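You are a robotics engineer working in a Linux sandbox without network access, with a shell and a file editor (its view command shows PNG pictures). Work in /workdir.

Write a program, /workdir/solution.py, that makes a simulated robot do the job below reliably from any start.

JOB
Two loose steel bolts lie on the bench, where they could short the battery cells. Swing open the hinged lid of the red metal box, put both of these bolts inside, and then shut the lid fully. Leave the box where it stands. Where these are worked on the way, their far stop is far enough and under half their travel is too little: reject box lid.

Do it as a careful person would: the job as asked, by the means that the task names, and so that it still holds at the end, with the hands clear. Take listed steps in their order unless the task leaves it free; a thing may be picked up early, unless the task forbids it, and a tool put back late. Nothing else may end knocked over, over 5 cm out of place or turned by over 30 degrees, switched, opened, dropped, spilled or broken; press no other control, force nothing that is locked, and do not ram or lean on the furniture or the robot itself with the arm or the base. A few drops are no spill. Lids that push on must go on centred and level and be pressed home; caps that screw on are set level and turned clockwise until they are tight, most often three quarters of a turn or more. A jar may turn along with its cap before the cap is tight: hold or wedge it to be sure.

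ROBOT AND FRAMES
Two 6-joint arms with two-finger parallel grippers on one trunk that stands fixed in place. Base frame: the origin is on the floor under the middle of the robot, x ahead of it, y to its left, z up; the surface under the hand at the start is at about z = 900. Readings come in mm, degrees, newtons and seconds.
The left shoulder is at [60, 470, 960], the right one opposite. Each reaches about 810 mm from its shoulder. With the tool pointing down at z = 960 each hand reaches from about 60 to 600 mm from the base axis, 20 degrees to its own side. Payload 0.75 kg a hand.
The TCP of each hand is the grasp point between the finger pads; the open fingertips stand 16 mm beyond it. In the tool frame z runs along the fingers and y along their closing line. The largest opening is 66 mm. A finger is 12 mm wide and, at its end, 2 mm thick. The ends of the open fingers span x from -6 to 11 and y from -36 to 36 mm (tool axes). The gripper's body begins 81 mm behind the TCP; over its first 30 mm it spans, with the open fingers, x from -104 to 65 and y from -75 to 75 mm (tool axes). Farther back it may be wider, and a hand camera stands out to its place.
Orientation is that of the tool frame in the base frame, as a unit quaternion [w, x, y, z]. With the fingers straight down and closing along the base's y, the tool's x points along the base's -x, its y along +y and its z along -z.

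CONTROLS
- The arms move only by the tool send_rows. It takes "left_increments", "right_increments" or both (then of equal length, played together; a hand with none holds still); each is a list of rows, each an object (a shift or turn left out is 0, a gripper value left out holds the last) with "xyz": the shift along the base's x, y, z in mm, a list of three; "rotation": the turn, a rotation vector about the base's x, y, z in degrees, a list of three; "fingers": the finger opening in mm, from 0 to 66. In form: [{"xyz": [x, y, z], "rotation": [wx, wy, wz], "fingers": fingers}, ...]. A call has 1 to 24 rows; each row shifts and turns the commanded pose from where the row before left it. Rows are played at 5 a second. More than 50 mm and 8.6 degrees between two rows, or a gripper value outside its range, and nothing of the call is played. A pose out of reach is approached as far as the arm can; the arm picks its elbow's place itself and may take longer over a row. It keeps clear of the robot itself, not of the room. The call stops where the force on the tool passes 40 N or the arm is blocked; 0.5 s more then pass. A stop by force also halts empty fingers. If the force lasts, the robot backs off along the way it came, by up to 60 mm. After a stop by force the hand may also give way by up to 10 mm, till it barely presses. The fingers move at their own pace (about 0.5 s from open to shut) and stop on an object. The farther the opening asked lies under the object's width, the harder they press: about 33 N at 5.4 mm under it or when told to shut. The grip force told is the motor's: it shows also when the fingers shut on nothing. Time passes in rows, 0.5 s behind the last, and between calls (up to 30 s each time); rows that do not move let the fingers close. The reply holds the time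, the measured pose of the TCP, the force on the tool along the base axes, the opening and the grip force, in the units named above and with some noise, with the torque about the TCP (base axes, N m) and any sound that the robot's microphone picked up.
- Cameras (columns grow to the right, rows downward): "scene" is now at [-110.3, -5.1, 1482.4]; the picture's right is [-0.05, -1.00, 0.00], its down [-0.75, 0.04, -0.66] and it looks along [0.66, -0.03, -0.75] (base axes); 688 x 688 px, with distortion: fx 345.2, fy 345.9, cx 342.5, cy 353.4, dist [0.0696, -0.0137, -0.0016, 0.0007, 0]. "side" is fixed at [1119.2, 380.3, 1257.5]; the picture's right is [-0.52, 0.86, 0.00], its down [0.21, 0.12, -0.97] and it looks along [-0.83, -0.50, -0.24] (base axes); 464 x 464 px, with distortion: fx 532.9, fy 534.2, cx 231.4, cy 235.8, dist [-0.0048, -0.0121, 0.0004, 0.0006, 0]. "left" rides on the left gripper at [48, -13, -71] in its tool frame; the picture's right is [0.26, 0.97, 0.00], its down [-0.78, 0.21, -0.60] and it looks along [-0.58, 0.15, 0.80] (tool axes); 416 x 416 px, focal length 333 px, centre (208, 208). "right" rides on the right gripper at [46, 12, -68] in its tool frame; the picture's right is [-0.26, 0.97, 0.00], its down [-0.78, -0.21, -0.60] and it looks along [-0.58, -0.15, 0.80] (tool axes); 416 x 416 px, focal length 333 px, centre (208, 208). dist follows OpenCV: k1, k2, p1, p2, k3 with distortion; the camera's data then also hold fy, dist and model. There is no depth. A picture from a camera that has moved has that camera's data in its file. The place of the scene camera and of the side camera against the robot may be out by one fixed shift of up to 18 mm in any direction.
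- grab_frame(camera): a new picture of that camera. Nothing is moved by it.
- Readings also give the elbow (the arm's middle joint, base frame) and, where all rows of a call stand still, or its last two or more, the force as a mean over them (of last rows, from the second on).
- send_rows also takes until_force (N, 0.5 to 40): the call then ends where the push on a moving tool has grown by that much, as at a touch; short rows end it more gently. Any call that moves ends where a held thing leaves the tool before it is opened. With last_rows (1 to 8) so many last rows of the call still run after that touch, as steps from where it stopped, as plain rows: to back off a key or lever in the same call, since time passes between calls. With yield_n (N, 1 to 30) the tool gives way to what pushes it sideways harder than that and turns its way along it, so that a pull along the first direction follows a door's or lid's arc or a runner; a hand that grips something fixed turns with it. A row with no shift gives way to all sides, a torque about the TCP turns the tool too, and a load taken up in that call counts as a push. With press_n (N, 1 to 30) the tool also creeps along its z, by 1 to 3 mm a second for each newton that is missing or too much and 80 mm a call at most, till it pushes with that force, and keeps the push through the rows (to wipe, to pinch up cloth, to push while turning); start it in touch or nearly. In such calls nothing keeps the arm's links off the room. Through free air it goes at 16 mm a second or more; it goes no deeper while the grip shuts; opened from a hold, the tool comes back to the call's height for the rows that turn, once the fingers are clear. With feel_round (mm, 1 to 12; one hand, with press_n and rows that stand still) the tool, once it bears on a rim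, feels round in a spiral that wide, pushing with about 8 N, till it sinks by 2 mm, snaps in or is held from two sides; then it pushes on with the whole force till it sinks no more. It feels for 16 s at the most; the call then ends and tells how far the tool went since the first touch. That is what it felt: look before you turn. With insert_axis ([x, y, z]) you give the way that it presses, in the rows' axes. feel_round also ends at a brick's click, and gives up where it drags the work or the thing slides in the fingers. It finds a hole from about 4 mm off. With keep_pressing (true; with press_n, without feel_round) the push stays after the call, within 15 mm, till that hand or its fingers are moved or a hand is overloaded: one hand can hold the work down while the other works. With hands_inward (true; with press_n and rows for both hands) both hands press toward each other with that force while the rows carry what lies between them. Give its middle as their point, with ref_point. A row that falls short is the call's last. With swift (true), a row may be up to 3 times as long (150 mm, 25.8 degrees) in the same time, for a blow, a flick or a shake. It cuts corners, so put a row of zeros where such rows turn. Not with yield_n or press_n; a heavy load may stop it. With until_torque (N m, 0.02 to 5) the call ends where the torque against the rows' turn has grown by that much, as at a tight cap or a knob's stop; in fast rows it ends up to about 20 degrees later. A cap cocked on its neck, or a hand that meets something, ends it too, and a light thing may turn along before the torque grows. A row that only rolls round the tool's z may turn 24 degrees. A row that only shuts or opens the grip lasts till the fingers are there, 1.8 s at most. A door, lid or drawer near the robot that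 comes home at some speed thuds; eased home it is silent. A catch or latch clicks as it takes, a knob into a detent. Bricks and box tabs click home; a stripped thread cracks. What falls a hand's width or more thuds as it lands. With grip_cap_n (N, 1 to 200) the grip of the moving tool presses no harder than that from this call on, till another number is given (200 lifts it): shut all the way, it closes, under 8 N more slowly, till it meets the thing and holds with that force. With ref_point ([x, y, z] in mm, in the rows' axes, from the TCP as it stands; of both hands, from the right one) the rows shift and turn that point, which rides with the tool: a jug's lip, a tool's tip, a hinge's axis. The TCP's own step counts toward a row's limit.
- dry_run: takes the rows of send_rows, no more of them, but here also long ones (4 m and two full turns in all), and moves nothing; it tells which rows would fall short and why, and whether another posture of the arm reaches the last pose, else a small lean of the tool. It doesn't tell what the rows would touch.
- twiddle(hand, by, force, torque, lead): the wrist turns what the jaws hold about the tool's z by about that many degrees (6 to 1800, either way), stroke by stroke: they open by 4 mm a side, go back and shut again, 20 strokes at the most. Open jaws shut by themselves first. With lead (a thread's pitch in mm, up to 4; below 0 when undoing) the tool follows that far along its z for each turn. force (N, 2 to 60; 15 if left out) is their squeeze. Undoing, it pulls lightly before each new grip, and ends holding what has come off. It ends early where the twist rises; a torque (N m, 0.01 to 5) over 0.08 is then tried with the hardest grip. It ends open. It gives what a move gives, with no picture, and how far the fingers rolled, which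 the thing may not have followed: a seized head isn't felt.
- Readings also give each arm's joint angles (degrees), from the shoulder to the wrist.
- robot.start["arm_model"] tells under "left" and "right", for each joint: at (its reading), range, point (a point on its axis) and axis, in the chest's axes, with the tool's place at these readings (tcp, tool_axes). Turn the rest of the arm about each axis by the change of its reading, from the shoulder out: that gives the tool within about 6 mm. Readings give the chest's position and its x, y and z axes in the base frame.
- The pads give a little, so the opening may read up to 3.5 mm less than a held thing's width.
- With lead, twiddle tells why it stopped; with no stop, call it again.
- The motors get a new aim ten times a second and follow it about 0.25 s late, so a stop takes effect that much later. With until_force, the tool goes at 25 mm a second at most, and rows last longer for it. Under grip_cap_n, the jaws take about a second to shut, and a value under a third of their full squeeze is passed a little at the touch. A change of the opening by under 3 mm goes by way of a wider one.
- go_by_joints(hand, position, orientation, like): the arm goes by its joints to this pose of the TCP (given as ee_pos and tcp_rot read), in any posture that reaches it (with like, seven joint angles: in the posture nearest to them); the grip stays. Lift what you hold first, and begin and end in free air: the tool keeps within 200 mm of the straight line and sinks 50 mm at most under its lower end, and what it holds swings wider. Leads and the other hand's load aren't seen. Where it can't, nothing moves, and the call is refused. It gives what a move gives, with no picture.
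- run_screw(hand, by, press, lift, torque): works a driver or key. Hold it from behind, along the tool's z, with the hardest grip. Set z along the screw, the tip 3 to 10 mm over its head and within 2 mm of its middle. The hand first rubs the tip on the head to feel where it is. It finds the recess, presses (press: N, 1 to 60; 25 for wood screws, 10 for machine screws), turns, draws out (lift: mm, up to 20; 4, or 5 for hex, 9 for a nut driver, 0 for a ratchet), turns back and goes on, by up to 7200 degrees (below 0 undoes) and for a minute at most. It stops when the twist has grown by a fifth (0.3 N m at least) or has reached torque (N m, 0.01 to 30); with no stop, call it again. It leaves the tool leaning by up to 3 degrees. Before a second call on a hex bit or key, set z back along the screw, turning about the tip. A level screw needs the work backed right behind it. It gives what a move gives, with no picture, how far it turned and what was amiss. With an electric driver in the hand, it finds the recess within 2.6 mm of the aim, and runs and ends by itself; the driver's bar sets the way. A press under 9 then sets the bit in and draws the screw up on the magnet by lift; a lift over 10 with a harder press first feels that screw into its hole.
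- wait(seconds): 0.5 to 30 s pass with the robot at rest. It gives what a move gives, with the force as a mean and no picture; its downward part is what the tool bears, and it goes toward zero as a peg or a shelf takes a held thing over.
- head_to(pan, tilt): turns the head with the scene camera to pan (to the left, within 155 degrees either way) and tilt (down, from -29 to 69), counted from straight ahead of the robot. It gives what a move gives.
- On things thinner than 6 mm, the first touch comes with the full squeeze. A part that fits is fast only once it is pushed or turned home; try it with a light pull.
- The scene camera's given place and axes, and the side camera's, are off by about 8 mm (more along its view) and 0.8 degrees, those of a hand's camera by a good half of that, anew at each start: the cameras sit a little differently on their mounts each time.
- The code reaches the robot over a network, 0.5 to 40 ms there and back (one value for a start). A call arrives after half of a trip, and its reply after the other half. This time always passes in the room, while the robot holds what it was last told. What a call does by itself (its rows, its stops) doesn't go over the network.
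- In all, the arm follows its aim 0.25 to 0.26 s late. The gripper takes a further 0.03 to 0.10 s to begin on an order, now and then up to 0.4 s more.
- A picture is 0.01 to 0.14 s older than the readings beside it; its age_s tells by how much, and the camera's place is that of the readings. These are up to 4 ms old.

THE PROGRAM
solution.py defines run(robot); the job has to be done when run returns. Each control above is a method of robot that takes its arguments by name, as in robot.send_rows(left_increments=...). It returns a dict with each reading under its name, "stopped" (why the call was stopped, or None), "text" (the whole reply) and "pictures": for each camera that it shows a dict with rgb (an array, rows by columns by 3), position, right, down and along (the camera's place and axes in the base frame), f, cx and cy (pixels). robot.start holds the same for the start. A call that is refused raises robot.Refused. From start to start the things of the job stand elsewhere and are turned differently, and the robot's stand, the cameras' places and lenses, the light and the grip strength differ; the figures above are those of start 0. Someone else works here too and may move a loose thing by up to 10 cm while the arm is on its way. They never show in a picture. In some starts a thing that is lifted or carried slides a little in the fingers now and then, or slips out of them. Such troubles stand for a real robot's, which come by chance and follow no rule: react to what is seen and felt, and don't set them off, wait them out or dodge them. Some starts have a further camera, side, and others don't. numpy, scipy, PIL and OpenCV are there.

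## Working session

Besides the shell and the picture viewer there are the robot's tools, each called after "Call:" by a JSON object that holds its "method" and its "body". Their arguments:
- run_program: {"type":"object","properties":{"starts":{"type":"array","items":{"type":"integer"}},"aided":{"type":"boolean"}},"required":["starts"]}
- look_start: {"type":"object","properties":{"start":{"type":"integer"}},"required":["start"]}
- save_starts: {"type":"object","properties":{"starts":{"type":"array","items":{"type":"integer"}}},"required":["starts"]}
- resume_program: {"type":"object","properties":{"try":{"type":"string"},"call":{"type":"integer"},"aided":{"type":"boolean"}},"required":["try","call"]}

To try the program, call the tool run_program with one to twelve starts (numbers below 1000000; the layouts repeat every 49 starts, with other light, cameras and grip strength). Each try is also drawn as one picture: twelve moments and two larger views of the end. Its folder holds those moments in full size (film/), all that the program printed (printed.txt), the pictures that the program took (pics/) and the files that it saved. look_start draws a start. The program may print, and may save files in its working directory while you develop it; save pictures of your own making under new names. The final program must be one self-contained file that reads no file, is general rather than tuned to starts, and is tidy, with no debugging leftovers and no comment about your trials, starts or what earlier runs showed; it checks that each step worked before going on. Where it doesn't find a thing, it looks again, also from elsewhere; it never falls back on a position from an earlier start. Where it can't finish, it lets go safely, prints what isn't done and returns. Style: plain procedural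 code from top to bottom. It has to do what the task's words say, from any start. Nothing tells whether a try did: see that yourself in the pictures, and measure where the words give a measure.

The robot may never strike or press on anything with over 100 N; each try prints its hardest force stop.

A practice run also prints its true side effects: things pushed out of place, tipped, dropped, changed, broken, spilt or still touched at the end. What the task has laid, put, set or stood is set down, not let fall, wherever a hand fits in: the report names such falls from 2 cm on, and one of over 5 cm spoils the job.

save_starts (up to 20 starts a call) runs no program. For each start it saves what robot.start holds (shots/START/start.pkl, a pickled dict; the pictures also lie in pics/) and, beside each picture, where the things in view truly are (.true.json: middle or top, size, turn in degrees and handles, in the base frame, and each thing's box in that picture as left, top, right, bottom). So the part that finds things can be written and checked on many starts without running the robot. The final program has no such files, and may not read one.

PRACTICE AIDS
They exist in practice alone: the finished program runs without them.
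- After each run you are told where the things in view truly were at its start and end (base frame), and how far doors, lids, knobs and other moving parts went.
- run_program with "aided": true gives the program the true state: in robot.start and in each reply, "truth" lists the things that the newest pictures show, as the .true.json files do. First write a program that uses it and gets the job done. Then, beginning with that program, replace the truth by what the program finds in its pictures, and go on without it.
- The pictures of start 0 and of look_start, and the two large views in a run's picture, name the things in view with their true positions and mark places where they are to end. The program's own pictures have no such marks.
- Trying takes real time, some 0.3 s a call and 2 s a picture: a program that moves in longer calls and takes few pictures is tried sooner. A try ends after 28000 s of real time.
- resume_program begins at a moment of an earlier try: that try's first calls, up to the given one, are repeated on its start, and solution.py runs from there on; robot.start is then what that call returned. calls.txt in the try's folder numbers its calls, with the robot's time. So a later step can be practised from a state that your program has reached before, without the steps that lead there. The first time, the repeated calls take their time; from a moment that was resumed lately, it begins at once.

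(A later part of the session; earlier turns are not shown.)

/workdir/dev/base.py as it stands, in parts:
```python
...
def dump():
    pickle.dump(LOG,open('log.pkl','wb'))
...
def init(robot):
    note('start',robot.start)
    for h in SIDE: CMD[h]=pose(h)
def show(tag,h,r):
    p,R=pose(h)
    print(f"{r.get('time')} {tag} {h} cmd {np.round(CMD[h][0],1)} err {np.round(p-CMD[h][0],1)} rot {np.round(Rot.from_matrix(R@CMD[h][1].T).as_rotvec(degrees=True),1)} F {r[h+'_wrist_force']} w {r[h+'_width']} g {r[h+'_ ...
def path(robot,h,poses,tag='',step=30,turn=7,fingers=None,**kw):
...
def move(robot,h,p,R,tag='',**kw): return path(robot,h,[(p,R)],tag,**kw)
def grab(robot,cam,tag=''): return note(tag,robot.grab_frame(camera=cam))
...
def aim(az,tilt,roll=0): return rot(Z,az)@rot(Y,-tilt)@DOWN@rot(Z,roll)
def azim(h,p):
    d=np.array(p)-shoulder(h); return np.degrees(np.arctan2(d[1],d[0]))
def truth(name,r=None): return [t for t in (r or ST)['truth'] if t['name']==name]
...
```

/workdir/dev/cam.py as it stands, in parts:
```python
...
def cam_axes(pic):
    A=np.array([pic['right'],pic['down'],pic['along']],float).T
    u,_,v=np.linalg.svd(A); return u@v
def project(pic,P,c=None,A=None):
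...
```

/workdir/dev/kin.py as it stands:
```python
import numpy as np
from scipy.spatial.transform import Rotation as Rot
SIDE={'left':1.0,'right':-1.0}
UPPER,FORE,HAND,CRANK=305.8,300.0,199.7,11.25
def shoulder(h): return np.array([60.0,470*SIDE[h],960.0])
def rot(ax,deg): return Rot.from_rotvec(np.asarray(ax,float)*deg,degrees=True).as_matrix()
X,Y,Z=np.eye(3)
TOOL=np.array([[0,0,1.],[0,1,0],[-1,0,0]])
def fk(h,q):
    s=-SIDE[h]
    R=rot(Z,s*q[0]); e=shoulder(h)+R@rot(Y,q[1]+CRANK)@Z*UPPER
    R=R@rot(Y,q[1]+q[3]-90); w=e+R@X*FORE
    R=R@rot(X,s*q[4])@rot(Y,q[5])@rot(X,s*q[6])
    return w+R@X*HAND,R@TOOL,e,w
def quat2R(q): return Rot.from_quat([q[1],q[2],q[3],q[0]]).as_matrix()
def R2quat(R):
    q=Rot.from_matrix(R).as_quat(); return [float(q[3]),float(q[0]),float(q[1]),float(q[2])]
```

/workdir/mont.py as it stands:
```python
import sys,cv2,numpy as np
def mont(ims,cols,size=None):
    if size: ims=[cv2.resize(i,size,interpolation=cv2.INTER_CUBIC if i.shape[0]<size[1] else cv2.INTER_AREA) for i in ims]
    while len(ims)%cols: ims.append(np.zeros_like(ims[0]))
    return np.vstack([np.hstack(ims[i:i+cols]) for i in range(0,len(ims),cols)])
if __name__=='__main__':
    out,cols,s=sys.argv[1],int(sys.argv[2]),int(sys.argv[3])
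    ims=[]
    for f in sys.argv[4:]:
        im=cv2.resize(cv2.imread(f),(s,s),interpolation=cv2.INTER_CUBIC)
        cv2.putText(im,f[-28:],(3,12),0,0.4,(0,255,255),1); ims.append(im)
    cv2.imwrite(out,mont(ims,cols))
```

View /workdir/my/a.png

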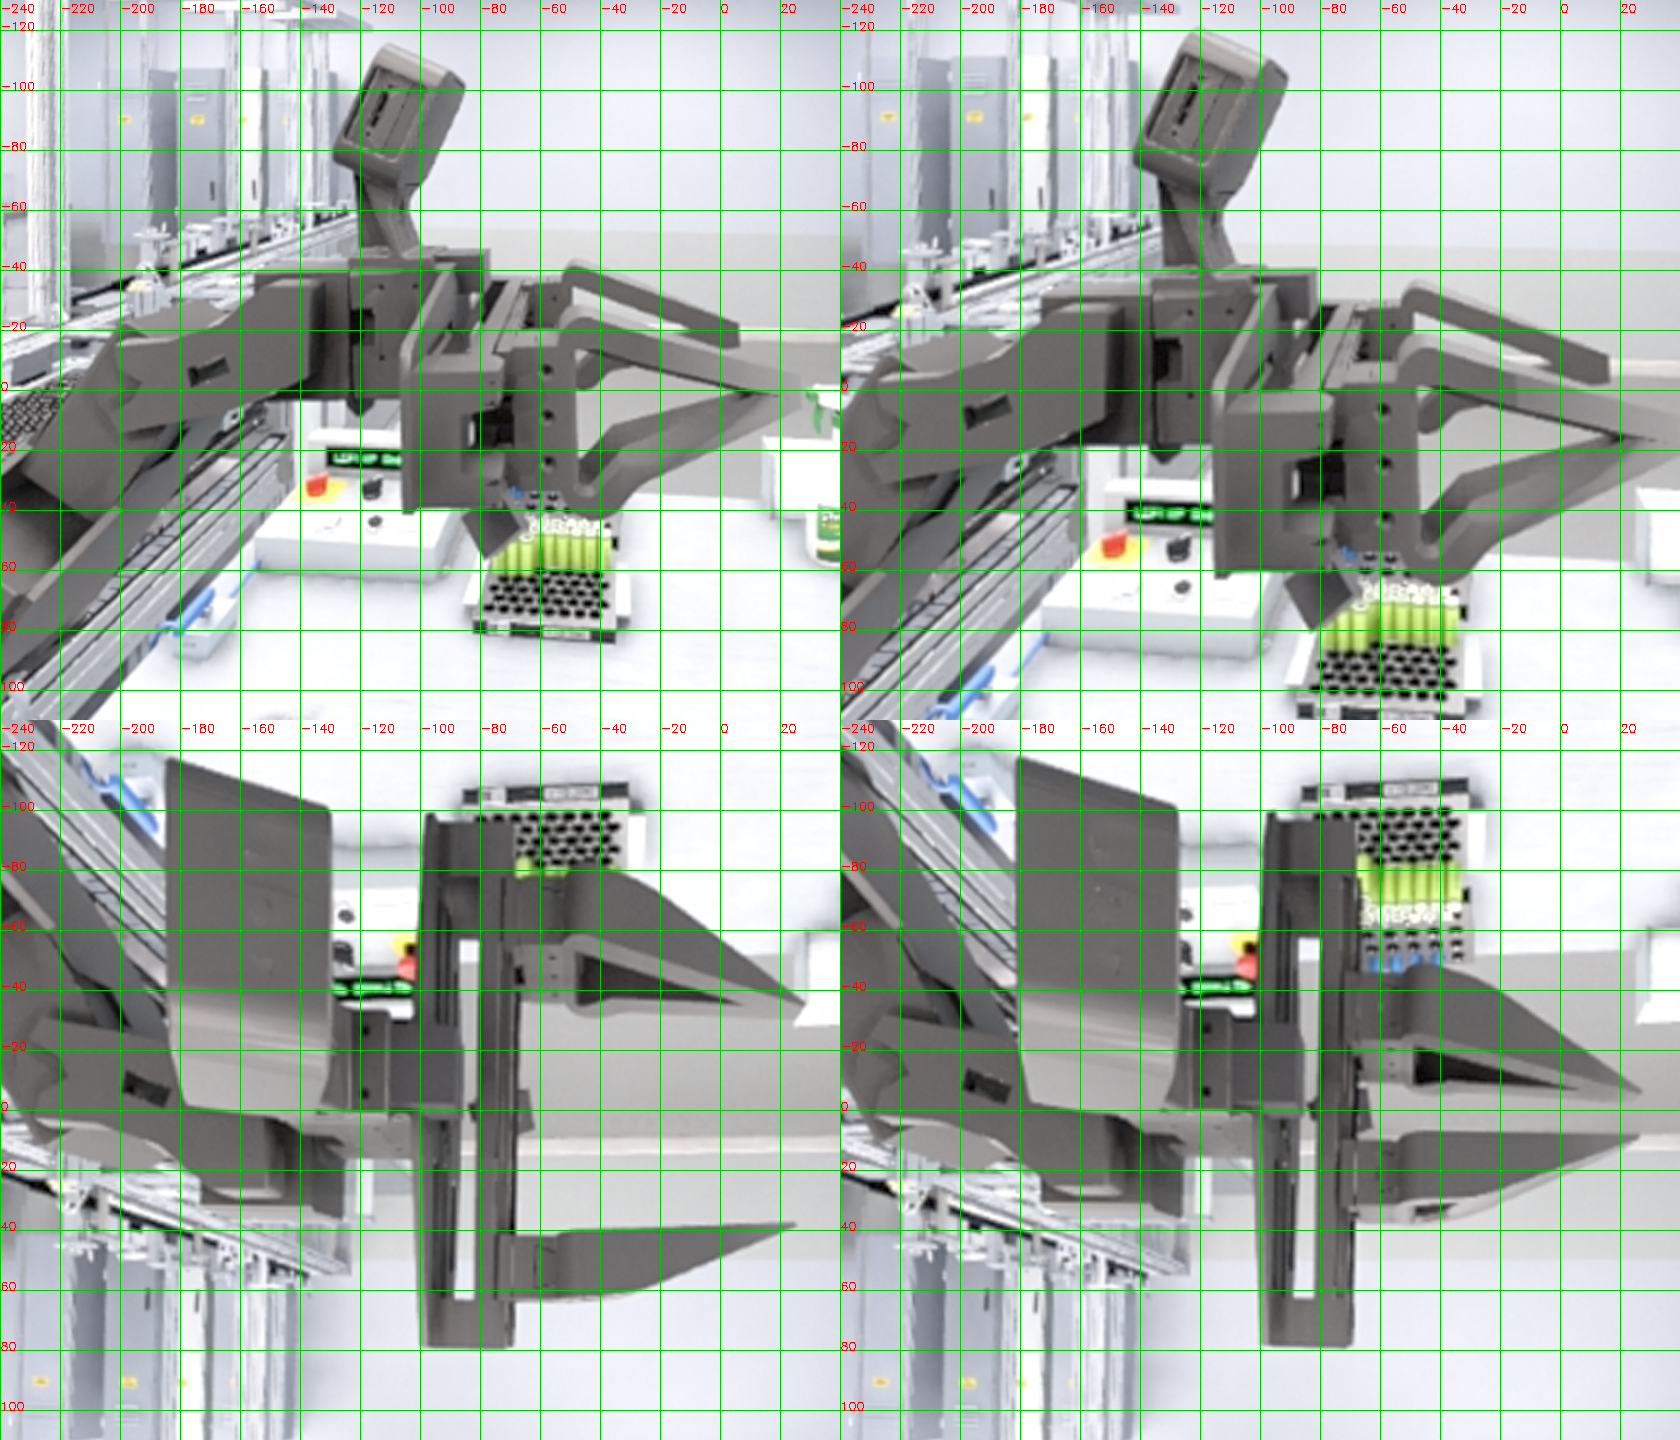

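```bash
cd /workdir; cat >> dev/kin.py <<'E'
def ik(h,p,R):
    s=-SIDE[h]; w=np.array(p)-R[:,2]*HAND-shoulder(h)
    az=np.degrees(np.arctan2(w[1],w[0])); d=min(np.linalg.norm(w),UPPER+FORE-1e-6); el=np.degrees(np.arctan2(w[2],np.hypot(w[0],w[1])))
    a=np.degrees(np.arccos((UPPER**2+d*d-FORE**2)/(2*UPPER*d))); b=np.degrees(np.arccos((UPPER**2+FORE**2-d*d)/(2*UPPER*FORE)))
    q1=90-el-a-CRANK; q3=180-b+CRANK
    M=(rot(Z,az)@rot(Y,q1+q3-90)).T@R@TOOL.T
    q5=np.degrees(np.arccos(np.clip(M[0,0],-1,1))); q4=np.degrees(np.arctan2(M[1,0],-M[2,0])); q6=np.degrees(np.arctan2(M[0,1],M[0,2]))
    return np.array([s*az,q1,0,q3,s*q4,q5,s*q6])
E
cat > dev/e3.py <<'E'
def run(robot):
    init(robot)
    box=truth('reject box')[0]; c=np.array(box['centre'])
    rng=np.random.default_rng(int(c[0]))
    for h in SIDE: move(robot,h,[300,470*SIDE[h],1160],aim(0,0),'park')
    grab(robot,'scene','scene')
    for h in SIDE:
        az=azim(h,c); n=0; tries=0
        while n<9 and tries<5000:
            tries+=1
            R=aim(az+rng.uniform(-50,50),rng.uniform(0,55),rng.uniform(-180,180))
            p=c+[0,0,30]-R[:,2]*rng.uniform(70,170)+R[:,0]*rng.uniform(30,70)
            q=ik(h,p,R)
            if q[3]<25 or q[1]>65 or abs(q[6])>150 or q[5]<20 or q[5]>120 or p[2]<1040 or p[0]>640: continue
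            n+=1
            q0=ik(h,*CMD[h]); 
            ps=[]
            for t in np.linspace(0,1,9)[1:]:
                a,b=fk(h,q0+(q-q0)*t)[:2]; a[2]=max(a[2],1040); ps.append((a,b))
            path(robot,h,ps,'go',step=40,turn=8); grab(robot,h,'box')
            for k in range(3):
                d=rng.normal(size=3); d/=np.linalg.norm(d); w=rng.normal(size=3)*0.7
                for j in range(3):
                    p1=CMD[h][0]+d*7; p1[2]=max(p1[2],1035)
                    move(robot,h,p1,Rot.from_rotvec(w,degrees=True).as_matrix()@CMD[h][1],'small')
                if k==1: move(robot,h,*CMD[h],'zero')
            grab(robot,h,'box')
        q0=ik(h,*CMD[h]); q=ik(h,[300,470*SIDE[h],1160],aim(0,0))
        ps=[]
        for t in np.linspace(0,1,9)[1:]:
            a,b=fk(h,q0+(q-q0)*t)[:2]; a[2]=max(a[2],1080); ps.append((a,b))
        path(robot,h,ps,'go',step=40,turn=8)
    dump()
E
cat dev/kin.py dev/base.py dev/e3.py > solution.py; sed -i 's/^def show(tag,h,r):/def show(tag,h,r):\n    if not r["stopped"]: return/' solution.py
```

```text
(no output)
```

Call:
{"method": "run_program", "body": {"starts": [12,24,42], "aided": true}}

```text
start 12: the program ran to its end; ended at 226 s after 242 calls; force stops 0; side effects: none; picture: runs/006_start12/film.png
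truly, at the start (base frame, mm): reject box lid middle [483.0, -21.0, 965.0], turned to -0.0 degrees (shut 0.0, open 105.0); bolt middle [647.0, 211.0, 909.0], turned -13.0 degrees; reject box middle [485.0, -19.0, 930.0], turned -37.0 degrees; bolt middle [338.0, 305.0, 909.0], turned -14.0 degrees; cleaning sponge middle [575.0, -215.0, 916.0]
truly, at the end (base frame, mm): reject box lid middle [483.0, -21.0, 965.0], turned to -0.0 degrees (shut 0.0, open 105.0); bolt middle [647.0, 211.0, 909.0], turned -13.0 degrees; reject box middle [485.0, -19.0, 930.0], turned -37.0 degrees; bolt middle [338.0, 305.0, 909.0], turned -14.0 degrees; bench scale tare button middle [544.0, -645.0, 919.0], slid to -0.0 (shut 0.0, open 2.0); start button middle [650.0, -453.0, 955.0], slid to -0.0 (shut 0.0, open 4.0); upper bench drawer middle [395.0, 450.0, 745.0], slid to 0.0 (shut 0.0, open 290.0); mode dial middle [660.0, -385.0, 962.0], turned to -0.0 degrees (shut -55.0, open 55.0); bench scale middle [630.0, -590.0, 909.0], turned -90.0 degrees; air valve middle [652.0, 650.0, 954.0], turned to 0.0 degrees (shut 90.0, open 0.0)
truly, parts that move: reject box lid turns from 0 (shut) to 105 (open) degrees: -0 at the start, -0 to -0 on the way, -0 at the end; upper bench drawer slides from 0 (shut) to 290 (open) mm: 0 at the start, 0 to 0 on the way, 0 at the end; mode dial turns from -55 (shut) to 55 (open) degrees: -0 at the start, -0 to -0 on the way, -0 at the end; start button slides from 0 (shut) to 4 (open) mm: -0 at the start, -0 to -0 on the way, -0 at the end; air valve turns from 90 (shut) to 0 (open) degrees: 0 at the start, 0 to 0 on the way, 0 at the end; analyser power switch turns from 9 (shut) to -9 (open) degrees: 9 at the start, 9 to 9 on the way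, 9 at the end; contact arm turns from 0 (shut) to 108 (open) degrees: 108 at the start, 108 to 108 on the way, 108 at the end; sprung contact pin slides from 0 (shut) to 3 (open) mm: -0 at the start, -0 to -0 on the way, -0 at the end

start 24: the program ran to its end; ended at 225 s after 244 calls; force stops 1, the hardest at 40 N; side effects: none; picture: runs/006_start24/film.png
truly, at the start (base frame, mm): reject box lid middle [534.0, 1.0, 965.0], turned to -0.0 degrees (shut 0.0, open 105.0); bolt middle [544.0, 114.0, 909.0], turned 36.0 degrees; reject box middle [535.0, -1.0, 930.0], turned -154.0 degrees; bolt middle [552.0, 214.0, 909.0], turned 98.0 degrees; cleaning sponge middle [575.0, -215.0, 916.0]
truly, at the end (base frame, mm): reject box lid middle [534.0, 1.0, 965.0], turned to -0.0 degrees (shut 0.0, open 105.0); bolt middle [544.0, 114.0, 909.0], turned 36.0 degrees; reject box middle [535.0, -1.0, 930.0], turned -154.0 degrees; bolt middle [552.0, 214.0, 909.0], turned 98.0 degrees; bench scale tare button middle [544.0, -645.0, 919.0], slid to -0.0 (shut 0.0, open 2.0); start button middle [650.0, -453.0, 955.0], slid to -0.0 (shut 0.0, open 4.0); bench scale middle [630.0, -590.0, 909.0], turned -90.0 degrees; mode dial middle [660.0, -385.0, 962.0], turned to -0.0 degrees (shut -55.0, open 55.0); upper bench drawer middle [395.0, 450.0, 745.0], slid to 0.0 (shut 0.0, open 290.0)
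truly, parts that move: reject box lid turns from 0 (shut) to 105 (open) degrees: -0 at the start, -0 to -0 on the way, -0 at the end; upper bench drawer slides from 0 (shut) to 290 (open) mm: 0 at the start, 0 to 0 on the way, 0 at the end; air valve turns from 90 (shut) to 0 (open) degrees: 0 at the start, 0 to 0 on the way, 0 at the end; bench scale tare button slides from 0 (shut) to 2 (open) mm: -0 at the start, -0 to -0 on the way, -0 at the end; start button slides from 0 (shut) to 4 (open) mm: -0 at the start, -0 to -0 on the way, -0 at the end; mode dial turns from -55 (shut) to 55 (open) degrees: -0 at the start, -0 to -0 on the way, -0 at the end; analyser power switch turns from 9 (shut) to -9 (open) degrees: 9 at the start, 9 to 9 on the way, 9 at the end; contact arm turns from 0 (shut) to 108 (open) degrees: 108 at the start, 108 to 108 on the way, 108 at the end
150.3 small right cmd [ 519.5  -56.6 1112.1] err [  8.4   0.3 -27.1] rot [-2.8  3.5 -0.5] F [-7.8, -5.9, -4.0] w 65.9 g 0.0 q [42.2, 37.8, 0.0, 34.2, -2.4, 75.1, -141.4] stop stopped in row 1 (right hand): the force on the tool passed its limit at 40 N (the readings are from after the stop); the commanded pose is now the measured one pics [] {}
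time: 150.3
left_ee_pos: [280.1, 478.4, 1164.8]
left_tcp_rot: [0.016, 0.004, 1.0, -0.004]
left_wrist_force: [-3.7, 1.3, -5.6]
left_ft_torque: [-0.05, -0.26, -0.03]
left_width: 66.5
left_grasp_force: 0.0
left_joint angles: [-2.6, -23.8, 0.0, 93.1, 0.5, 108.9, -3.0]
left_elbow: [-6.3, 468.2, 1260.3]
right_ee_pos: [527.9, -56.3, 1085.0]
right_tcp_rot: [-0.167, 0.959, 0.029, 0.229]
right_wrist_force: [-7.8, -5.9, -4.0]
right_ft_torque: [0.02, -0.03, -0.02]
right_width: 65.9
right_grasp_force: 0.0
right_joint angles: [42.2, 37.8, 0.0, 34.2, -2.4, 75.1, -141.4]
right_elbow: [233.4, -315.7, 1162.8]
right joints allow a turn about the tool's z of: [310.0, -30.0]
chest position: [0.1, 0.1, 960.1]
chest axes: [[1.0, 0.0, 0.0], [0.0, 1.0, 0.0], [0.0, 0.0, 1.0]]
head pan, tilt: [15.3, 29.6]
stops so far: 1, the hardest at 40 N
stopped in row 1 (right hand): the force on the tool passed its limit at 40 N (the readings are from after the stop); the commanded pose is now the measured one

start 42: the program ran to its end; ended at 239 s after 244 calls; force stops 0; side effects: none; picture: runs/006_start42/film.png
truly, at the start (base frame, mm): reject box lid middle [494.0, 7.0, 965.0], turned to -0.0 degrees (shut 0.0, open 105.0); bolt middle [501.0, 156.0, 909.0], turned 5.0 degrees; reject box middle [495.0, 4.0, 930.0], turned -165.0 degrees; bolt middle [425.0, 242.0, 909.0], turned -154.0 degrees; cleaning sponge middle [575.0, -265.0, 916.0]
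truly, at the end (base frame, mm): reject box lid middle [494.0, 7.0, 965.0], turned to -0.0 degrees (shut 0.0, open 105.0); bolt middle [501.0, 156.0, 909.0], turned 5.0 degrees; reject box middle [495.0, 4.0, 930.0], turned -165.0 degrees; bolt middle [425.0, 242.0, 909.0], turned -154.0 degrees; start button middle [650.0, -503.0, 955.0], slid to -0.0 (shut 0.0, open 4.0); mode dial middle [660.0, -435.0, 962.0], turned to -0.0 degrees (shut -55.0, open 55.0); cleaning sponge middle [575.0, -265.0, 916.0]; air valve middle [652.0, 600.0, 954.0], turned to 0.0 degrees (shut 90.0, open 0.0); sprung contact pin middle [715.0, -350.0, 1075.0], slid to -0.0 (shut 0.0, open 3.0); upper bench drawer middle [395.0, 400.0, 745.0], slid to 0.0 (shut 0.0, open 290.0); bench scale middle [630.0, -640.0, 909.0], turned -90.0 degrees; contact arm middle [726.0, -350.0, 1075.0], turned to 108.0 degrees (shut 0.0, open 108.0)
truly, parts that move: reject box lid turns from 0 (shut) to 105 (open) degrees: -0 at the start, -0 to -0 on the way, -0 at the end; upper bench drawer slides from 0 (shut) to 290 (open) mm: 0 at the start, 0 to 0 on the way, 0 at the end; start button slides from 0 (shut) to 4 (open) mm: -0 at the start, -0 to -0 on the way, -0 at the end; mode dial turns from -55 (shut) to 55 (open) degrees: -0 at the start, -0 to -0 on the way, -0 at the end; contact arm turns from 0 (shut) to 108 (open) degrees: 108 at the start, 108 to 108 on the way, 108 at the end; air valve turns from 90 (shut) to 0 (open) degrees: 0 at the start, 0 to 0 on the way, 0 at the end; sprung contact pin slides from 0 (shut) to 3 (open) mm: -0 at the start, -0 to -0 on the way, -0 at the end
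```

```bash
cd /workdir; python3 - <<'E'
import sys; sys.path.insert(0,'dev')
from kin import *; import pickle
np.set_printoptions(suppress=True,linewidth=200,precision=1,formatter={'float':lambda x:f'{x:5.1f}'})
L=pickle.load(open('runs/006_start24/log.pkl','rb'))
I=[0,1,3,4,5,6]
prev=None
k=0
for d in L:
    if 'left_ee_pos' not in d: continue
    if prev:
      for h in SIDE:
        if np.abs(d['cmd'][h][0]-prev['cmd'][h][0]).max()>0 or (d['tag']=='zero' and h==last):
            last=h
            qc=ik(h,*d['cmd'][h])[I]; q=np.array(d[h+'_joint angles'])[I]; qp=np.array(prev[h+'_joint angles'])[I]
            extra=[l for l in d['text'].split('\n') if not l.startswith(('left_','right_','time','chest','head','left joints','right joints','stops so'))]
            k+=1
            if k<45 or extra or 155<k<165: print(f"{d['time']:6.1f}",d['tag'][:2],h[0],'q',q[1:3],'dq',q-qp,'e',q-qc,'F',np.array(d[h+'_wrist_force']),extra)
    prev=d
E
```

```text
Traceback (most recent call last):
  File "<stdin>", line 12, in <module>
KeyError: 'left'
```

```bash
cd /workdir; cat > dev/an1.py <<'E'
import sys; sys.path.insert(0,'dev')
from kin import *; import pickle
np.set_printoptions(suppress=True,linewidth=200,precision=1,formatter={'float':lambda x:f'{x:5.1f}'})
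L=pickle.load(open('runs/006_start24/log.pkl','rb'))
I=[0,1,3,4,5,6]
prev=None
k=0
for d in L[1:]:
    if 'left_ee_pos' not in d: continue
    if prev:
      for h in SIDE:
        if np.abs(d['cmd'][h][0]-prev['cmd'][h][0]).max()>0 or (d['tag']=='zero' and h==last):
            last=h
            qc=ik(h,*d['cmd'][h])[I]; q=np.array(d[h+'_joint angles'])[I]; qp=np.array(prev[h+'_joint angles'])[I]
            extra=[l for l in d['text'].split('\n') if not l.startswith(('left_','right_','time','chest','head','left joints','right joints','stops so'))]
            k+=1
            if k<38 or extra or 133<k<143: print(f"{d['time']:6.1f}",d['tag'][:2],h[0],'q',q[1:3],'dq',q-qp,'e',q-qc,'F',np.array(d[h+'_wrist_force']),extra)
    prev=d
E
python3 dev/an1.py
```

```text
   6.4 pa r q [-18.1  88.8] dq [-61.8 -45.7  56.2   0.9 -10.3 -61.4] e [ -1.1   1.4  -1.8   0.9   1.4  -0.8] F [  9.5   1.0   5.8] []
  10.2 go l q [ 19.2  71.1] dq [ 46.8  37.8 -18.3   9.8 -61.6 105.6] e [  0.3  -0.6   0.9  -1.6   0.4   1.4] F [-13.6  15.4  -6.2] []
  10.9 sm l q [ 19.2  71.1] dq [ -0.3   0.0   0.0   0.2  -0.1  -0.3] e [  0.6  -0.3   0.4  -1.5  -0.0   1.5] F [ -6.1   5.0  -2.9] []
  11.7 sm l q [ 19.3  71.5] dq [ -0.7   0.1   0.4   0.1   0.1  -0.3] e [  0.6   0.1   0.3  -1.4  -0.3   1.7] F [  7.0  -7.1   5.5] []
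  12.4 sm l q [ 19.2  72.0] dq [ -0.5  -0.1   0.5  -0.1   0.3  -0.4] e [  0.8   0.2   0.4  -1.6  -0.4   1.8] F [  5.6  -6.2   4.2] []
  13.2 sm l q [ 19.9  70.5] dq [ -0.7   0.7  -1.5   1.5   1.6  -1.7] e [  0.6  -1.0   1.7  -1.5  -0.6   1.4] F [-16.2  13.8  -7.7] []
  13.9 sm l q [ 21.7  67.8] dq [ -0.3   1.8  -2.7   0.8   1.8  -0.6] e [  0.8  -1.3   2.0  -1.9  -0.8   2.0] F [-17.3  14.5  -7.9] []
  14.6 sm l q [ 24.0  64.4] dq [ -0.7   2.3  -3.4   1.4   2.4  -1.3] e [  0.5  -1.2   1.8  -1.6  -0.6   1.7] F [-17.5  15.6  -7.6] []
  15.3 ze l q [ 24.1  64.3] dq [  0.0   0.1  -0.1   0.0   0.1   0.0] e [  0.5  -1.1   1.7  -1.6  -0.5   1.7] F [-17.7  14.8  -8.6] []
  16.1 sm l q [ 24.9  62.5] dq [  0.2   0.8  -1.8   0.0   0.9   0.7] e [  0.1  -1.0   1.4  -1.4  -0.2   1.0] F [-18.1  17.5  -8.0] []
  16.8 sm l q [ 25.5  61.5] dq [  0.6   0.6  -1.0   0.0   0.1   0.9] e [  0.1  -1.1   1.9  -1.2  -0.8   0.6] F [-17.9  16.2  -9.1] []
  17.5 sm l q [ 26.4  59.6] dq [  0.9   0.9  -1.9  -0.7   0.9   2.0] e [  0.4  -1.0   1.6  -1.7  -0.6   1.3] F [-17.2  17.4  -9.8] []
  22.9 go l q [ 17.7  80.1] dq [ -0.6  -8.7  20.5 -13.6 -20.2 -178.9] e [ -0.6   6.4  -9.5   8.1  10.8  56.5] F [ 14.7 -14.2   1.8] []
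  26.2 sm l q [ 13.4  87.1] dq [ -0.9   0.0  -1.0   3.5   1.2  -4.5] e [  0.3   0.9  -0.4  -0.9   2.6   0.5] F [ -6.8   5.5  -7.9] []
  26.9 sm l q [ 13.5  84.7] dq [ -1.1   0.1  -2.4   3.4   2.5  -3.7] e [  0.3  -0.2  -0.6  -1.2   3.0   1.0] F [-14.5  12.6  -5.8] []
  27.6 sm l q [ 15.1  82.0] dq [ -1.2   1.6  -2.7   3.4   2.4  -4.0] e [  0.2   0.0  -0.9  -0.9   3.2   0.7] F [-15.5  12.1  -7.0] []
  28.4 sm l q [ 15.1  82.0] dq [  0.0   0.0   0.0  -1.7  -0.6   1.5] e [ -0.0  -0.0  -1.9  -0.2   3.5   0.1] F [  2.4  -1.7   7.1] []
  29.1 sm l q [ 15.3  82.9] dq [  0.0   0.2   0.9  -2.3  -0.7   2.1] e [ -0.2   0.0  -1.9  -0.1   3.6  -0.1] F [  1.5  -0.3   6.5] []
  29.8 sm l q [ 15.4  84.1] dq [  0.4   0.1   1.2  -3.3  -1.1   3.1] e [  0.1  -0.0  -1.6  -0.8   3.3   0.6] F [  3.4  -2.8   6.8] []
  30.6 ze l q [ 15.4  84.2] dq [  0.0   0.0   0.1  -0.1  -0.1   0.0] e [  0.1  -0.0  -1.5  -0.9   3.2   0.6] F [  2.5  -2.1   7.6] []
  31.3 sm l q [ 15.4  85.9] dq [  0.0   0.0   1.7  -0.1  -0.7   0.2] e [ -0.1   1.5  -1.8   0.1   3.7  -0.6] F [ 11.0 -10.6   3.6] []
  32.0 sm l q [ 14.6  87.8] dq [  0.3  -0.8   1.9  -1.5  -1.2   2.1] e [ -0.1   2.2  -1.9  -0.1   3.6  -0.1] F [ 16.8 -12.8   2.2] []
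  32.8 sm l q [ 13.2  89.7] dq [  0.5  -1.4   1.9  -2.1  -1.0   2.5] e [  0.2   2.3  -1.8  -0.9   3.7   0.6] F [ 15.3 -13.0   2.5] []
  34.9 go l q [ 41.0  29.4] dq [ -9.6  27.8 -60.3  26.0  51.4  -2.8] e [  0.1   2.5  -4.9  -0.9   4.3   1.3] F [-26.3  16.4 -14.0] []
  35.8 sm l q [ 43.7  24.2] dq [  0.0   2.7  -5.2   1.2   1.8   0.1] e [  0.2   4.0  -7.8  -0.9   6.0   1.7] F [  7.2  -6.4   5.8] []
  36.7 sm l q [ 45.6  21.7] dq [ -0.1   1.9  -2.5   1.1  -0.1  -0.3] e [  0.1   4.5  -7.5  -1.0   5.6   1.7] F [ 14.0  -8.9   5.1] []
  37.6 sm l q [ 48.9  13.5] dq [ -0.1   3.3  -8.2   1.1   3.0   0.9] e [  0.1   6.1 -12.4  -1.0   8.1   2.7] F [ -8.4   4.0  -0.6] []
  38.5 sm l q [ 48.8  14.0] dq [ -0.3  -0.1   0.5  -0.1  -0.3  -0.7] e [  0.2   4.6  -9.7  -0.6   6.6   2.1] F [ -2.2   1.4   3.1] []
  39.2 sm l q [ 48.7  14.4] dq [ -0.1  -0.1   0.4   0.0  -0.3  -0.1] e [  0.5   2.9  -6.6  -0.1   4.8   2.0] F [  1.3  -1.0   3.8] ['left hand out of reach, approached as far as the arm can: row 1 (row 1: the arm is stretched; short by 7.0 mm and 1.0 degrees)']
  39.9 sm l q [ 48.7  16.9] dq [ -0.2   0.0   2.5  -0.6  -1.0  -0.7] e [  0.6   0.5  -0.1  -0.1   1.8   1.2] F [  9.8  -4.8   3.9] []
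  40.7 ze l q [ 48.7  17.0] dq [  0.0   0.0   0.1   0.0  -0.1   0.0] e [  0.6   0.5   0.0  -0.1   1.7   1.2] F [  9.0  -5.5   4.9] []
  41.4 sm l q [ 48.7  17.0] dq [  0.0   0.0   0.0   0.0   0.0   0.0] e [  0.3  -2.6   5.7   1.1   0.3  -0.6] F [  9.2  -5.4   3.8] ['left hand out of reach, approached as far as the arm can: row 1 (row 1: the arm is stretched; short by 9.0 mm and 1.0 degrees)']
  42.1 sm l q [ 49.0  15.1] dq [  0.0   0.3  -1.9  -1.0   0.1   0.6] e [  0.0  -2.6   3.8   1.2   1.6  -0.8] F [-11.4   7.7  -2.5] []
  42.8 sm l q [ 49.5  14.3] dq [  0.0   0.5  -0.8   0.0   0.1   0.1] e [ -0.3  -2.4   3.0   2.3   3.0  -1.6] F [ -9.7   6.5  -2.4] ['left hand out of reach, approached as far as the arm can: row 1 (row 1: the arm is stretched; short by 9.0 mm and 1.0 degrees)']
  48.2 go l q [ 16.6  85.1] dq [  5.7 -32.9  70.8  17.8 -44.5 142.8] e [  0.6   2.5  -4.1  -4.0   1.4 -27.5] F [ 18.5 -12.4   2.1] []
  50.5 sm l q [  9.5  97.1] dq [  0.1  -1.4   1.7   0.6  -0.7  -0.9] e [  2.5  -3.2   6.0  -4.9  -4.5   4.6] F [ 15.0 -12.6   1.1] []
  51.2 sm l q [  8.0  98.9] dq [ -0.2  -1.5   1.8   1.2  -0.4  -2.3] e [  2.6  -3.2   6.1  -4.4  -4.4   4.3] F [ 15.4 -12.2   1.7] []
 150.3 sm r q [ 37.8  34.2] dq [  0.1  -0.6   1.0   0.0  -0.5   0.1] e [ -0.6   5.6  -6.3   0.4   5.2  -0.3] F [ -7.8  -5.9  -4.0] ['stopped in row 1 (right hand): the force on the tool passed its limit at 40 N (the readings are from after the stop); the commanded pose is now the measured one']
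 151.8 sm r q [ 44.2  20.3] dq [  0.0   2.3  -4.6   0.0   2.3   0.0] e [ -0.4  -5.0   9.0   0.5  -5.2  -0.2] F [-18.3 -16.4 -10.5] ['right hand out of reach, approached as far as the arm can: row 1 (row 1: the arm is stretched; short by 5.0 mm and 0.0 degrees)']
 152.6 sm r q [ 44.2  20.2] dq [  0.0   0.0  -0.1   0.1   0.1   0.0] e [ -0.7  -5.0   8.9   1.2  -5.5  -0.5] F [-17.0 -16.2  -9.8] ['right hand out of reach, approached as far as the arm can: row 1 (row 1: the arm is stretched; short by 7.0 mm and 1.0 degrees)']
 154.0 sm r q [ 44.2  20.1] dq [  0.0   0.0  -0.1   0.0   0.0   0.0] e [ -0.8  -4.9   8.8   1.5  -5.6  -0.5] F [-15.3 -13.9  -8.1] ['right hand out of reach, approached as far as the arm can: row 1 (row 1: the arm is stretched; short by 7.0 mm and 0.0 degrees)']
 154.8 sm r q [ 44.2  20.1] dq [  0.0   0.0   0.0   0.0   0.0   0.0] e [ -0.9  -4.9   8.8   1.7  -5.7  -0.5] F [-14.3 -13.1  -7.3] ['right hand out of reach, approached as far as the arm can: row 1 (row 1: the arm is stretched; short by 7.0 mm and 0.0 degrees)']
 155.5 sm r q [ 44.3  20.1] dq [  0.0   0.1   0.0   0.0   0.0   0.0] e [ -1.0  -4.8   8.8   2.0  -5.8  -0.5] F [-13.6 -12.4  -7.3] ['right hand out of reach, approached as far as the arm can: row 1 (row 1: the arm is stretched; short by 7.0 mm and 0.0 degrees)']
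 160.8 go r q [ 32.3  46.5] dq [ -8.4 -12.0  26.4  22.9  -6.7 163.8] e [  6.1  -1.2  -0.5 -19.4   4.4 -111.7] F [-24.2 -15.7 -11.8] []
 165.4 sm r q [ 29.9  57.0] dq [ -0.3   0.0  -2.0  -0.7   1.4   1.1] e [ -1.9  -5.9  14.6   4.7  -2.6  -6.9] F [-14.0  -6.2  -7.7] []
 166.2 sm r q [ 30.3  53.9] dq [ -0.4   0.4  -3.1  -0.9   1.8   1.3] e [ -1.9  -8.2  17.0   4.7  -3.9  -7.3] F [-24.4 -10.2  -9.5] []
 166.9 sm r q [ 32.5  49.5] dq [ -0.5   2.2  -4.4  -1.0   2.6   1.2] e [ -2.0  -9.5  19.7   4.6  -5.1  -8.2] F [-25.5 -11.5 -11.4] []
 167.7 sm r q [ 32.5  51.4] dq [  0.4   0.0   1.9  -0.6  -2.6  -1.1] e [ -2.3  -7.0  15.9   4.8  -3.4  -7.0] F [ 13.1   5.1   6.9] []
 168.4 sm r q [ 32.4  54.3] dq [  0.8  -0.1   2.9  -0.6  -3.2  -1.3] e [ -2.2  -5.3  14.2   5.0  -2.6  -6.5] F [ 24.5   9.6   5.2] []
 169.2 sm r q [ 32.2  56.6] dq [  0.6  -0.2   2.3  -0.5  -2.8  -1.4] e [ -2.3  -4.0  12.6   5.2  -1.7  -6.3] F [ 27.7  12.6   6.0] []
 169.9 ze r q [ 32.1  56.8] dq [  0.1  -0.1   0.2   0.0  -0.1   0.0] e [ -2.2  -4.1  12.8   5.2  -1.8  -6.3] F [ 25.9  12.5   6.3] []
 181.7 sm r q [ 46.4  13.5] dq [  0.2   3.5  -6.7  -0.1   3.2   0.2] e [ -1.3  -1.8   2.2   3.8   1.4  -0.7] F [ -4.6  -6.7  -1.4] ['right hand out of reach, approached as far as the arm can: row 1 (row 1: the arm is stretched; short by 5.0 mm and 0.0 degrees)']
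```

```bash
cd /workdir; python3 - <<'E'
import sys; sys.path.insert(0,'dev')
from kin import *; from cam import *; import pickle
from mont import mont
np.set_printoptions(suppress=True,linewidth=200,precision=3)
ims=[]
for i in range(12):
    s=pickle.load(open(f'shots/{i}/start.pkl','rb'))
    for h in SIDE:
        pic=s['pictures'][h]; R=quat2R(s[h+'_tcp_rot'])
        print(i,h,np.round(R.T@(pic['position']-s[h+'_ee_pos']),1),R.T@pic['along'],R.T@pic['right'])
        ims.append(pic['rgb'][...,::-1])
cv2.imwrite('my/a.png',mont(ims,6,(300,300)))
E
```

```text
0 left [ 46.5 -13.7 -71.3] [-0.577  0.155  0.802] [ 0.258  0.966 -0.001]
0 right [ 45.5  13.3 -67.6] [-0.577 -0.152  0.802] [-0.256  0.967 -0.   ]
1 left [ 46.3 -14.  -71.1] [-0.579  0.153  0.801] [ 0.255  0.967 -0.   ]
1 right [ 47.4  13.5 -70.7] [-0.579 -0.154  0.801] [-0.256  0.967  0.001]
2 left [ 48.3 -14.3 -71.3] [-0.578  0.154  0.802] [ 0.257  0.966 -0.001]
2 right [ 47.3  12.4 -70.5] [-0.579 -0.153  0.801] [-0.255  0.967  0.   ]
3 left [ 46.8 -11.3 -71.1] [-0.578  0.154  0.802] [ 0.257  0.966 -0.   ]
3 right [ 48.8  13.4 -70.5] [-0.577 -0.151  0.802] [-0.254  0.967 -0.001]
4 left [ 47.2 -14.6 -71.1] [-0.578  0.154  0.801] [ 0.258  0.966 -0.   ]
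4 right [ 47.2  13.1 -70.7] [-0.578 -0.153  0.802] [-0.254  0.967  0.001]
5 left [ 43.9 -11.6 -68.2] [-0.578  0.156  0.801] [ 0.258  0.966 -0.002]
5 right [ 48.3  13.9 -70.3] [-0.578 -0.151  0.802] [-0.256  0.967 -0.002]
6 left [ 45.9 -13.3 -71.3] [-0.577  0.153  0.802] [ 0.255  0.967 -0.001]
6 right [ 48.   13.5 -70.5] [-0.578 -0.152  0.801] [-0.256  0.967 -0.001]
7 left [ 47.2 -11.6 -71.1] [-0.577  0.152  0.802] [0.256 0.967 0.001]
7 right [ 48.7  13.4 -70.6] [-0.575 -0.155  0.803] [-0.257  0.966  0.002]
8 left [ 46.2 -13.3 -71.5] [-0.576  0.151  0.803] [0.256 0.967 0.002]
8 right [ 47.9  13.7 -70.7] [-0.576 -0.154  0.803] [-0.257  0.966  0.001]
9 left [ 47.9 -11.  -71.3] [-0.575  0.153  0.804] [0.257 0.967 0.   ]
9 right [ 48.9  12.8 -70.7] [-0.576 -0.153  0.803] [-0.255  0.967  0.001]
10 left [ 47.1 -10.7 -71.1] [-0.578  0.153  0.802] [ 0.255  0.967 -0.001]
10 right [ 48.9  13.1 -70.5] [-0.577 -0.154  0.802] [-0.257  0.966  0.001]
11 left [ 50.  -13.2 -71.5] [-0.579  0.154  0.801] [ 0.257  0.967 -0.001]
11 right [ 48.   11.4 -70.3] [-0.578 -0.153  0.801] [-0.256  0.967  0.   ]
```

View /workdir/my/a.png

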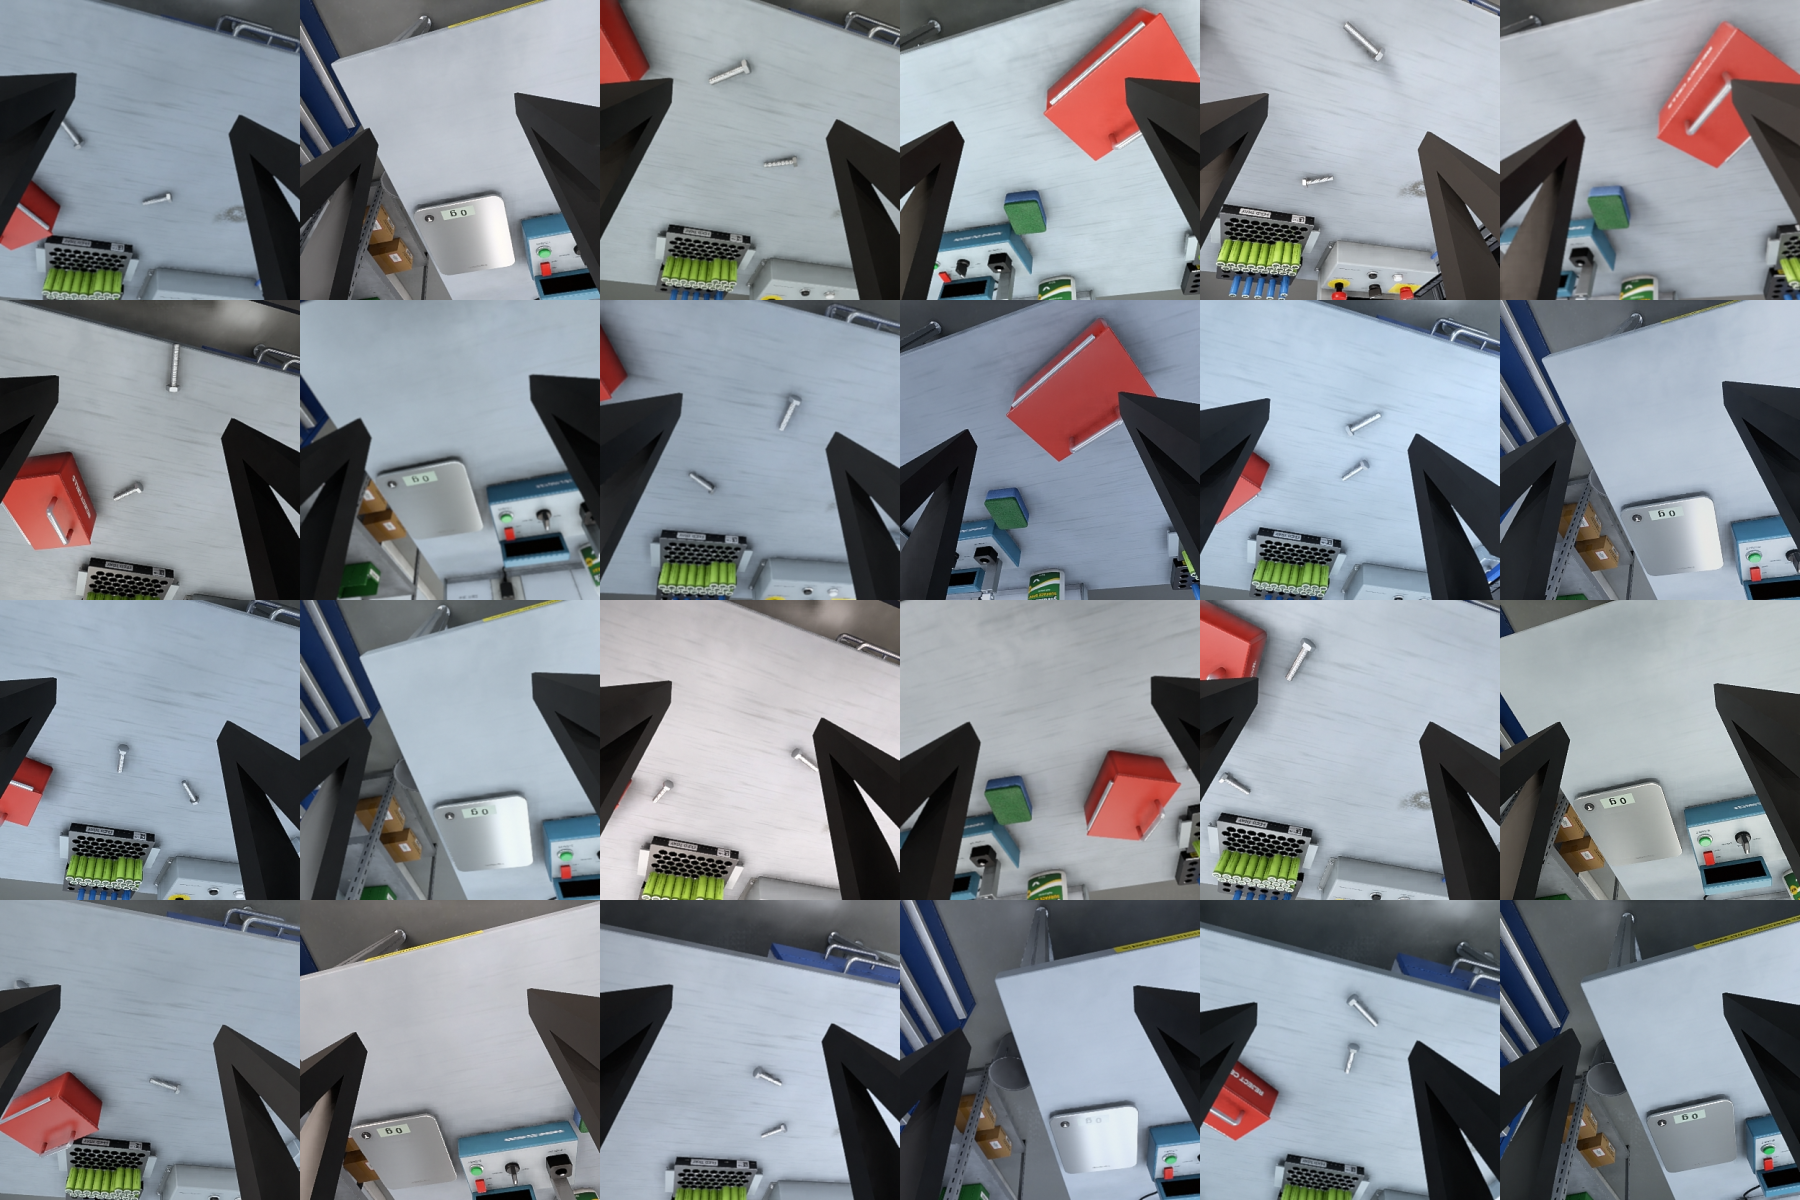

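```bash
cd /workdir; cat > dev/an2.py <<'E'
import sys; sys.path.insert(0,'dev')
from kin import *; from cam import *; import pickle
from mont import mont
from scipy.optimize import least_squares
np.set_printoptions(suppress=True,linewidth=200,precision=2)
ims=[]; obs={h:[] for h in SIDE}; MA={h:[] for h in SIDE}; MC={h:[] for h in SIDE}
for i in range(49):
    s=pickle.load(open(f'shots/{i}/start.pkl','rb'))
    for h in SIDE:
        pic=s['pictures'][h]; R=quat2R(s[h+'_tcp_rot'])
        c=R.T@(pic['position']-s[h+'_ee_pos']); A=R.T@cam_axes(pic); MA[h].append(A); MC[h].append(c)
        if s[h+'_ee_pos'][1]<-500: continue
        V=cv2.GaussianBlur(pic['rgb'].max(2).astype(np.float32),(0,0),0.7)
        o=[]
        for sg in (-1,1):
            tip=np.array([6,sg*34,16.]); u=project(pic,tip,c,A); d=project(pic,tip+[1,-sg*0.6,0],c,A)-u; d/=np.linalg.norm(d)
            k=4; W=cv2.resize(cv2.getRectSubPix(V,(70,70),tuple(u)),None,fx=k,fy=k,interpolation=cv2.INTER_LINEAR)
            lo,hi=np.percentile(W,[3,70]); m=(W<(lo+hi)/2).astype(np.uint8)
            n,lab,st,_=cv2.connectedComponentsWithStats(m); m=lab==1+np.argmax(st[1:,4])
            P=np.argwhere(m)[:,::-1]; sc=P@d; p=P[sc>sc.max()-2].mean(0)
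            o.append(u+(p+0.5)/k-35+0.5)
            if i<8:
                im=cv2.cvtColor(W.astype(np.uint8),8); cv2.circle(im,tuple(p.astype(int)),3,(0,0,255)); ims.append(im)
        obs[h].append(np.ravel(o))
cv2.imwrite('my/a.png',mont(ims,8,(200,200)))
for h in SIDE:
    O=np.array(obs[h]); A=np.mean(MA[h],0); c=np.median(MC[h],0); print(h,len(O),np.median(O,0),O.mean(0),O.std(0),c,np.mean(MC[h],0)); print(np.round(A.T,4).tolist())
    f=lambda t,c,o:(project(pic,[[t[0],-t[1],t[2]],[t[0],t[1],t[2]]],c,A).ravel()-o)
    r=least_squares(lambda t:f([t[0],t[1],16],c+[0,t[2],0],O.mean(0)),[5,33,0]); print(r.x,r.fun)
    T=[r.x[0],r.x[1],16]
    D=[]
    for o in O:
        r=least_squares(lambda d:f(T,c+d,o),[0,0,0]); D.append([*r.x,np.linalg.norm(r.x),np.abs(r.fun).max()])
    print(np.array(D).std(0),np.abs(D).max(0))
E
python3 dev/an2.py
```

```text
left 49 [ 95.58 112.71 321.21 170.29] [ 95.1  112.36 320.71 169.5 ] [13.12 13.04 11.19 10.01] [ 47.83 -12.18 -71.28] [ 47.79 -12.34 -71.22]
[[0.2562, 0.9666, -0.0002], [-0.7754, 0.2054, -0.5971], [-0.5771, 0.1532, 0.8022]]
[ 7.98 33.29 -0.16] [-0.22  0.89  0.24 -1.  ]
[3.86 2.91 4.79 3.03 3.67] [10.34  7.04 14.24 15.91 15.52]
right 37 [ 95.4  171.27 319.66 116.4 ] [ 91.06 170.7  320.02 114.74] [12.01  8.87 13.48 10.97] [ 48.22  13.07 -70.52] [ 48.17  12.88 -70.48]
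[[-0.256, 0.9667, 0.0005], [-0.7757, -0.2051, -0.5968], [-0.5768, -0.1532, 0.8024]]
[ 8.41 33.58  0.07] [-0.03 -0.11  0.02  0.1 ]
[3.63 3.26 3.91 2.31 2.13] [ 8.81  7.11  7.46 11.63 12.08]
```

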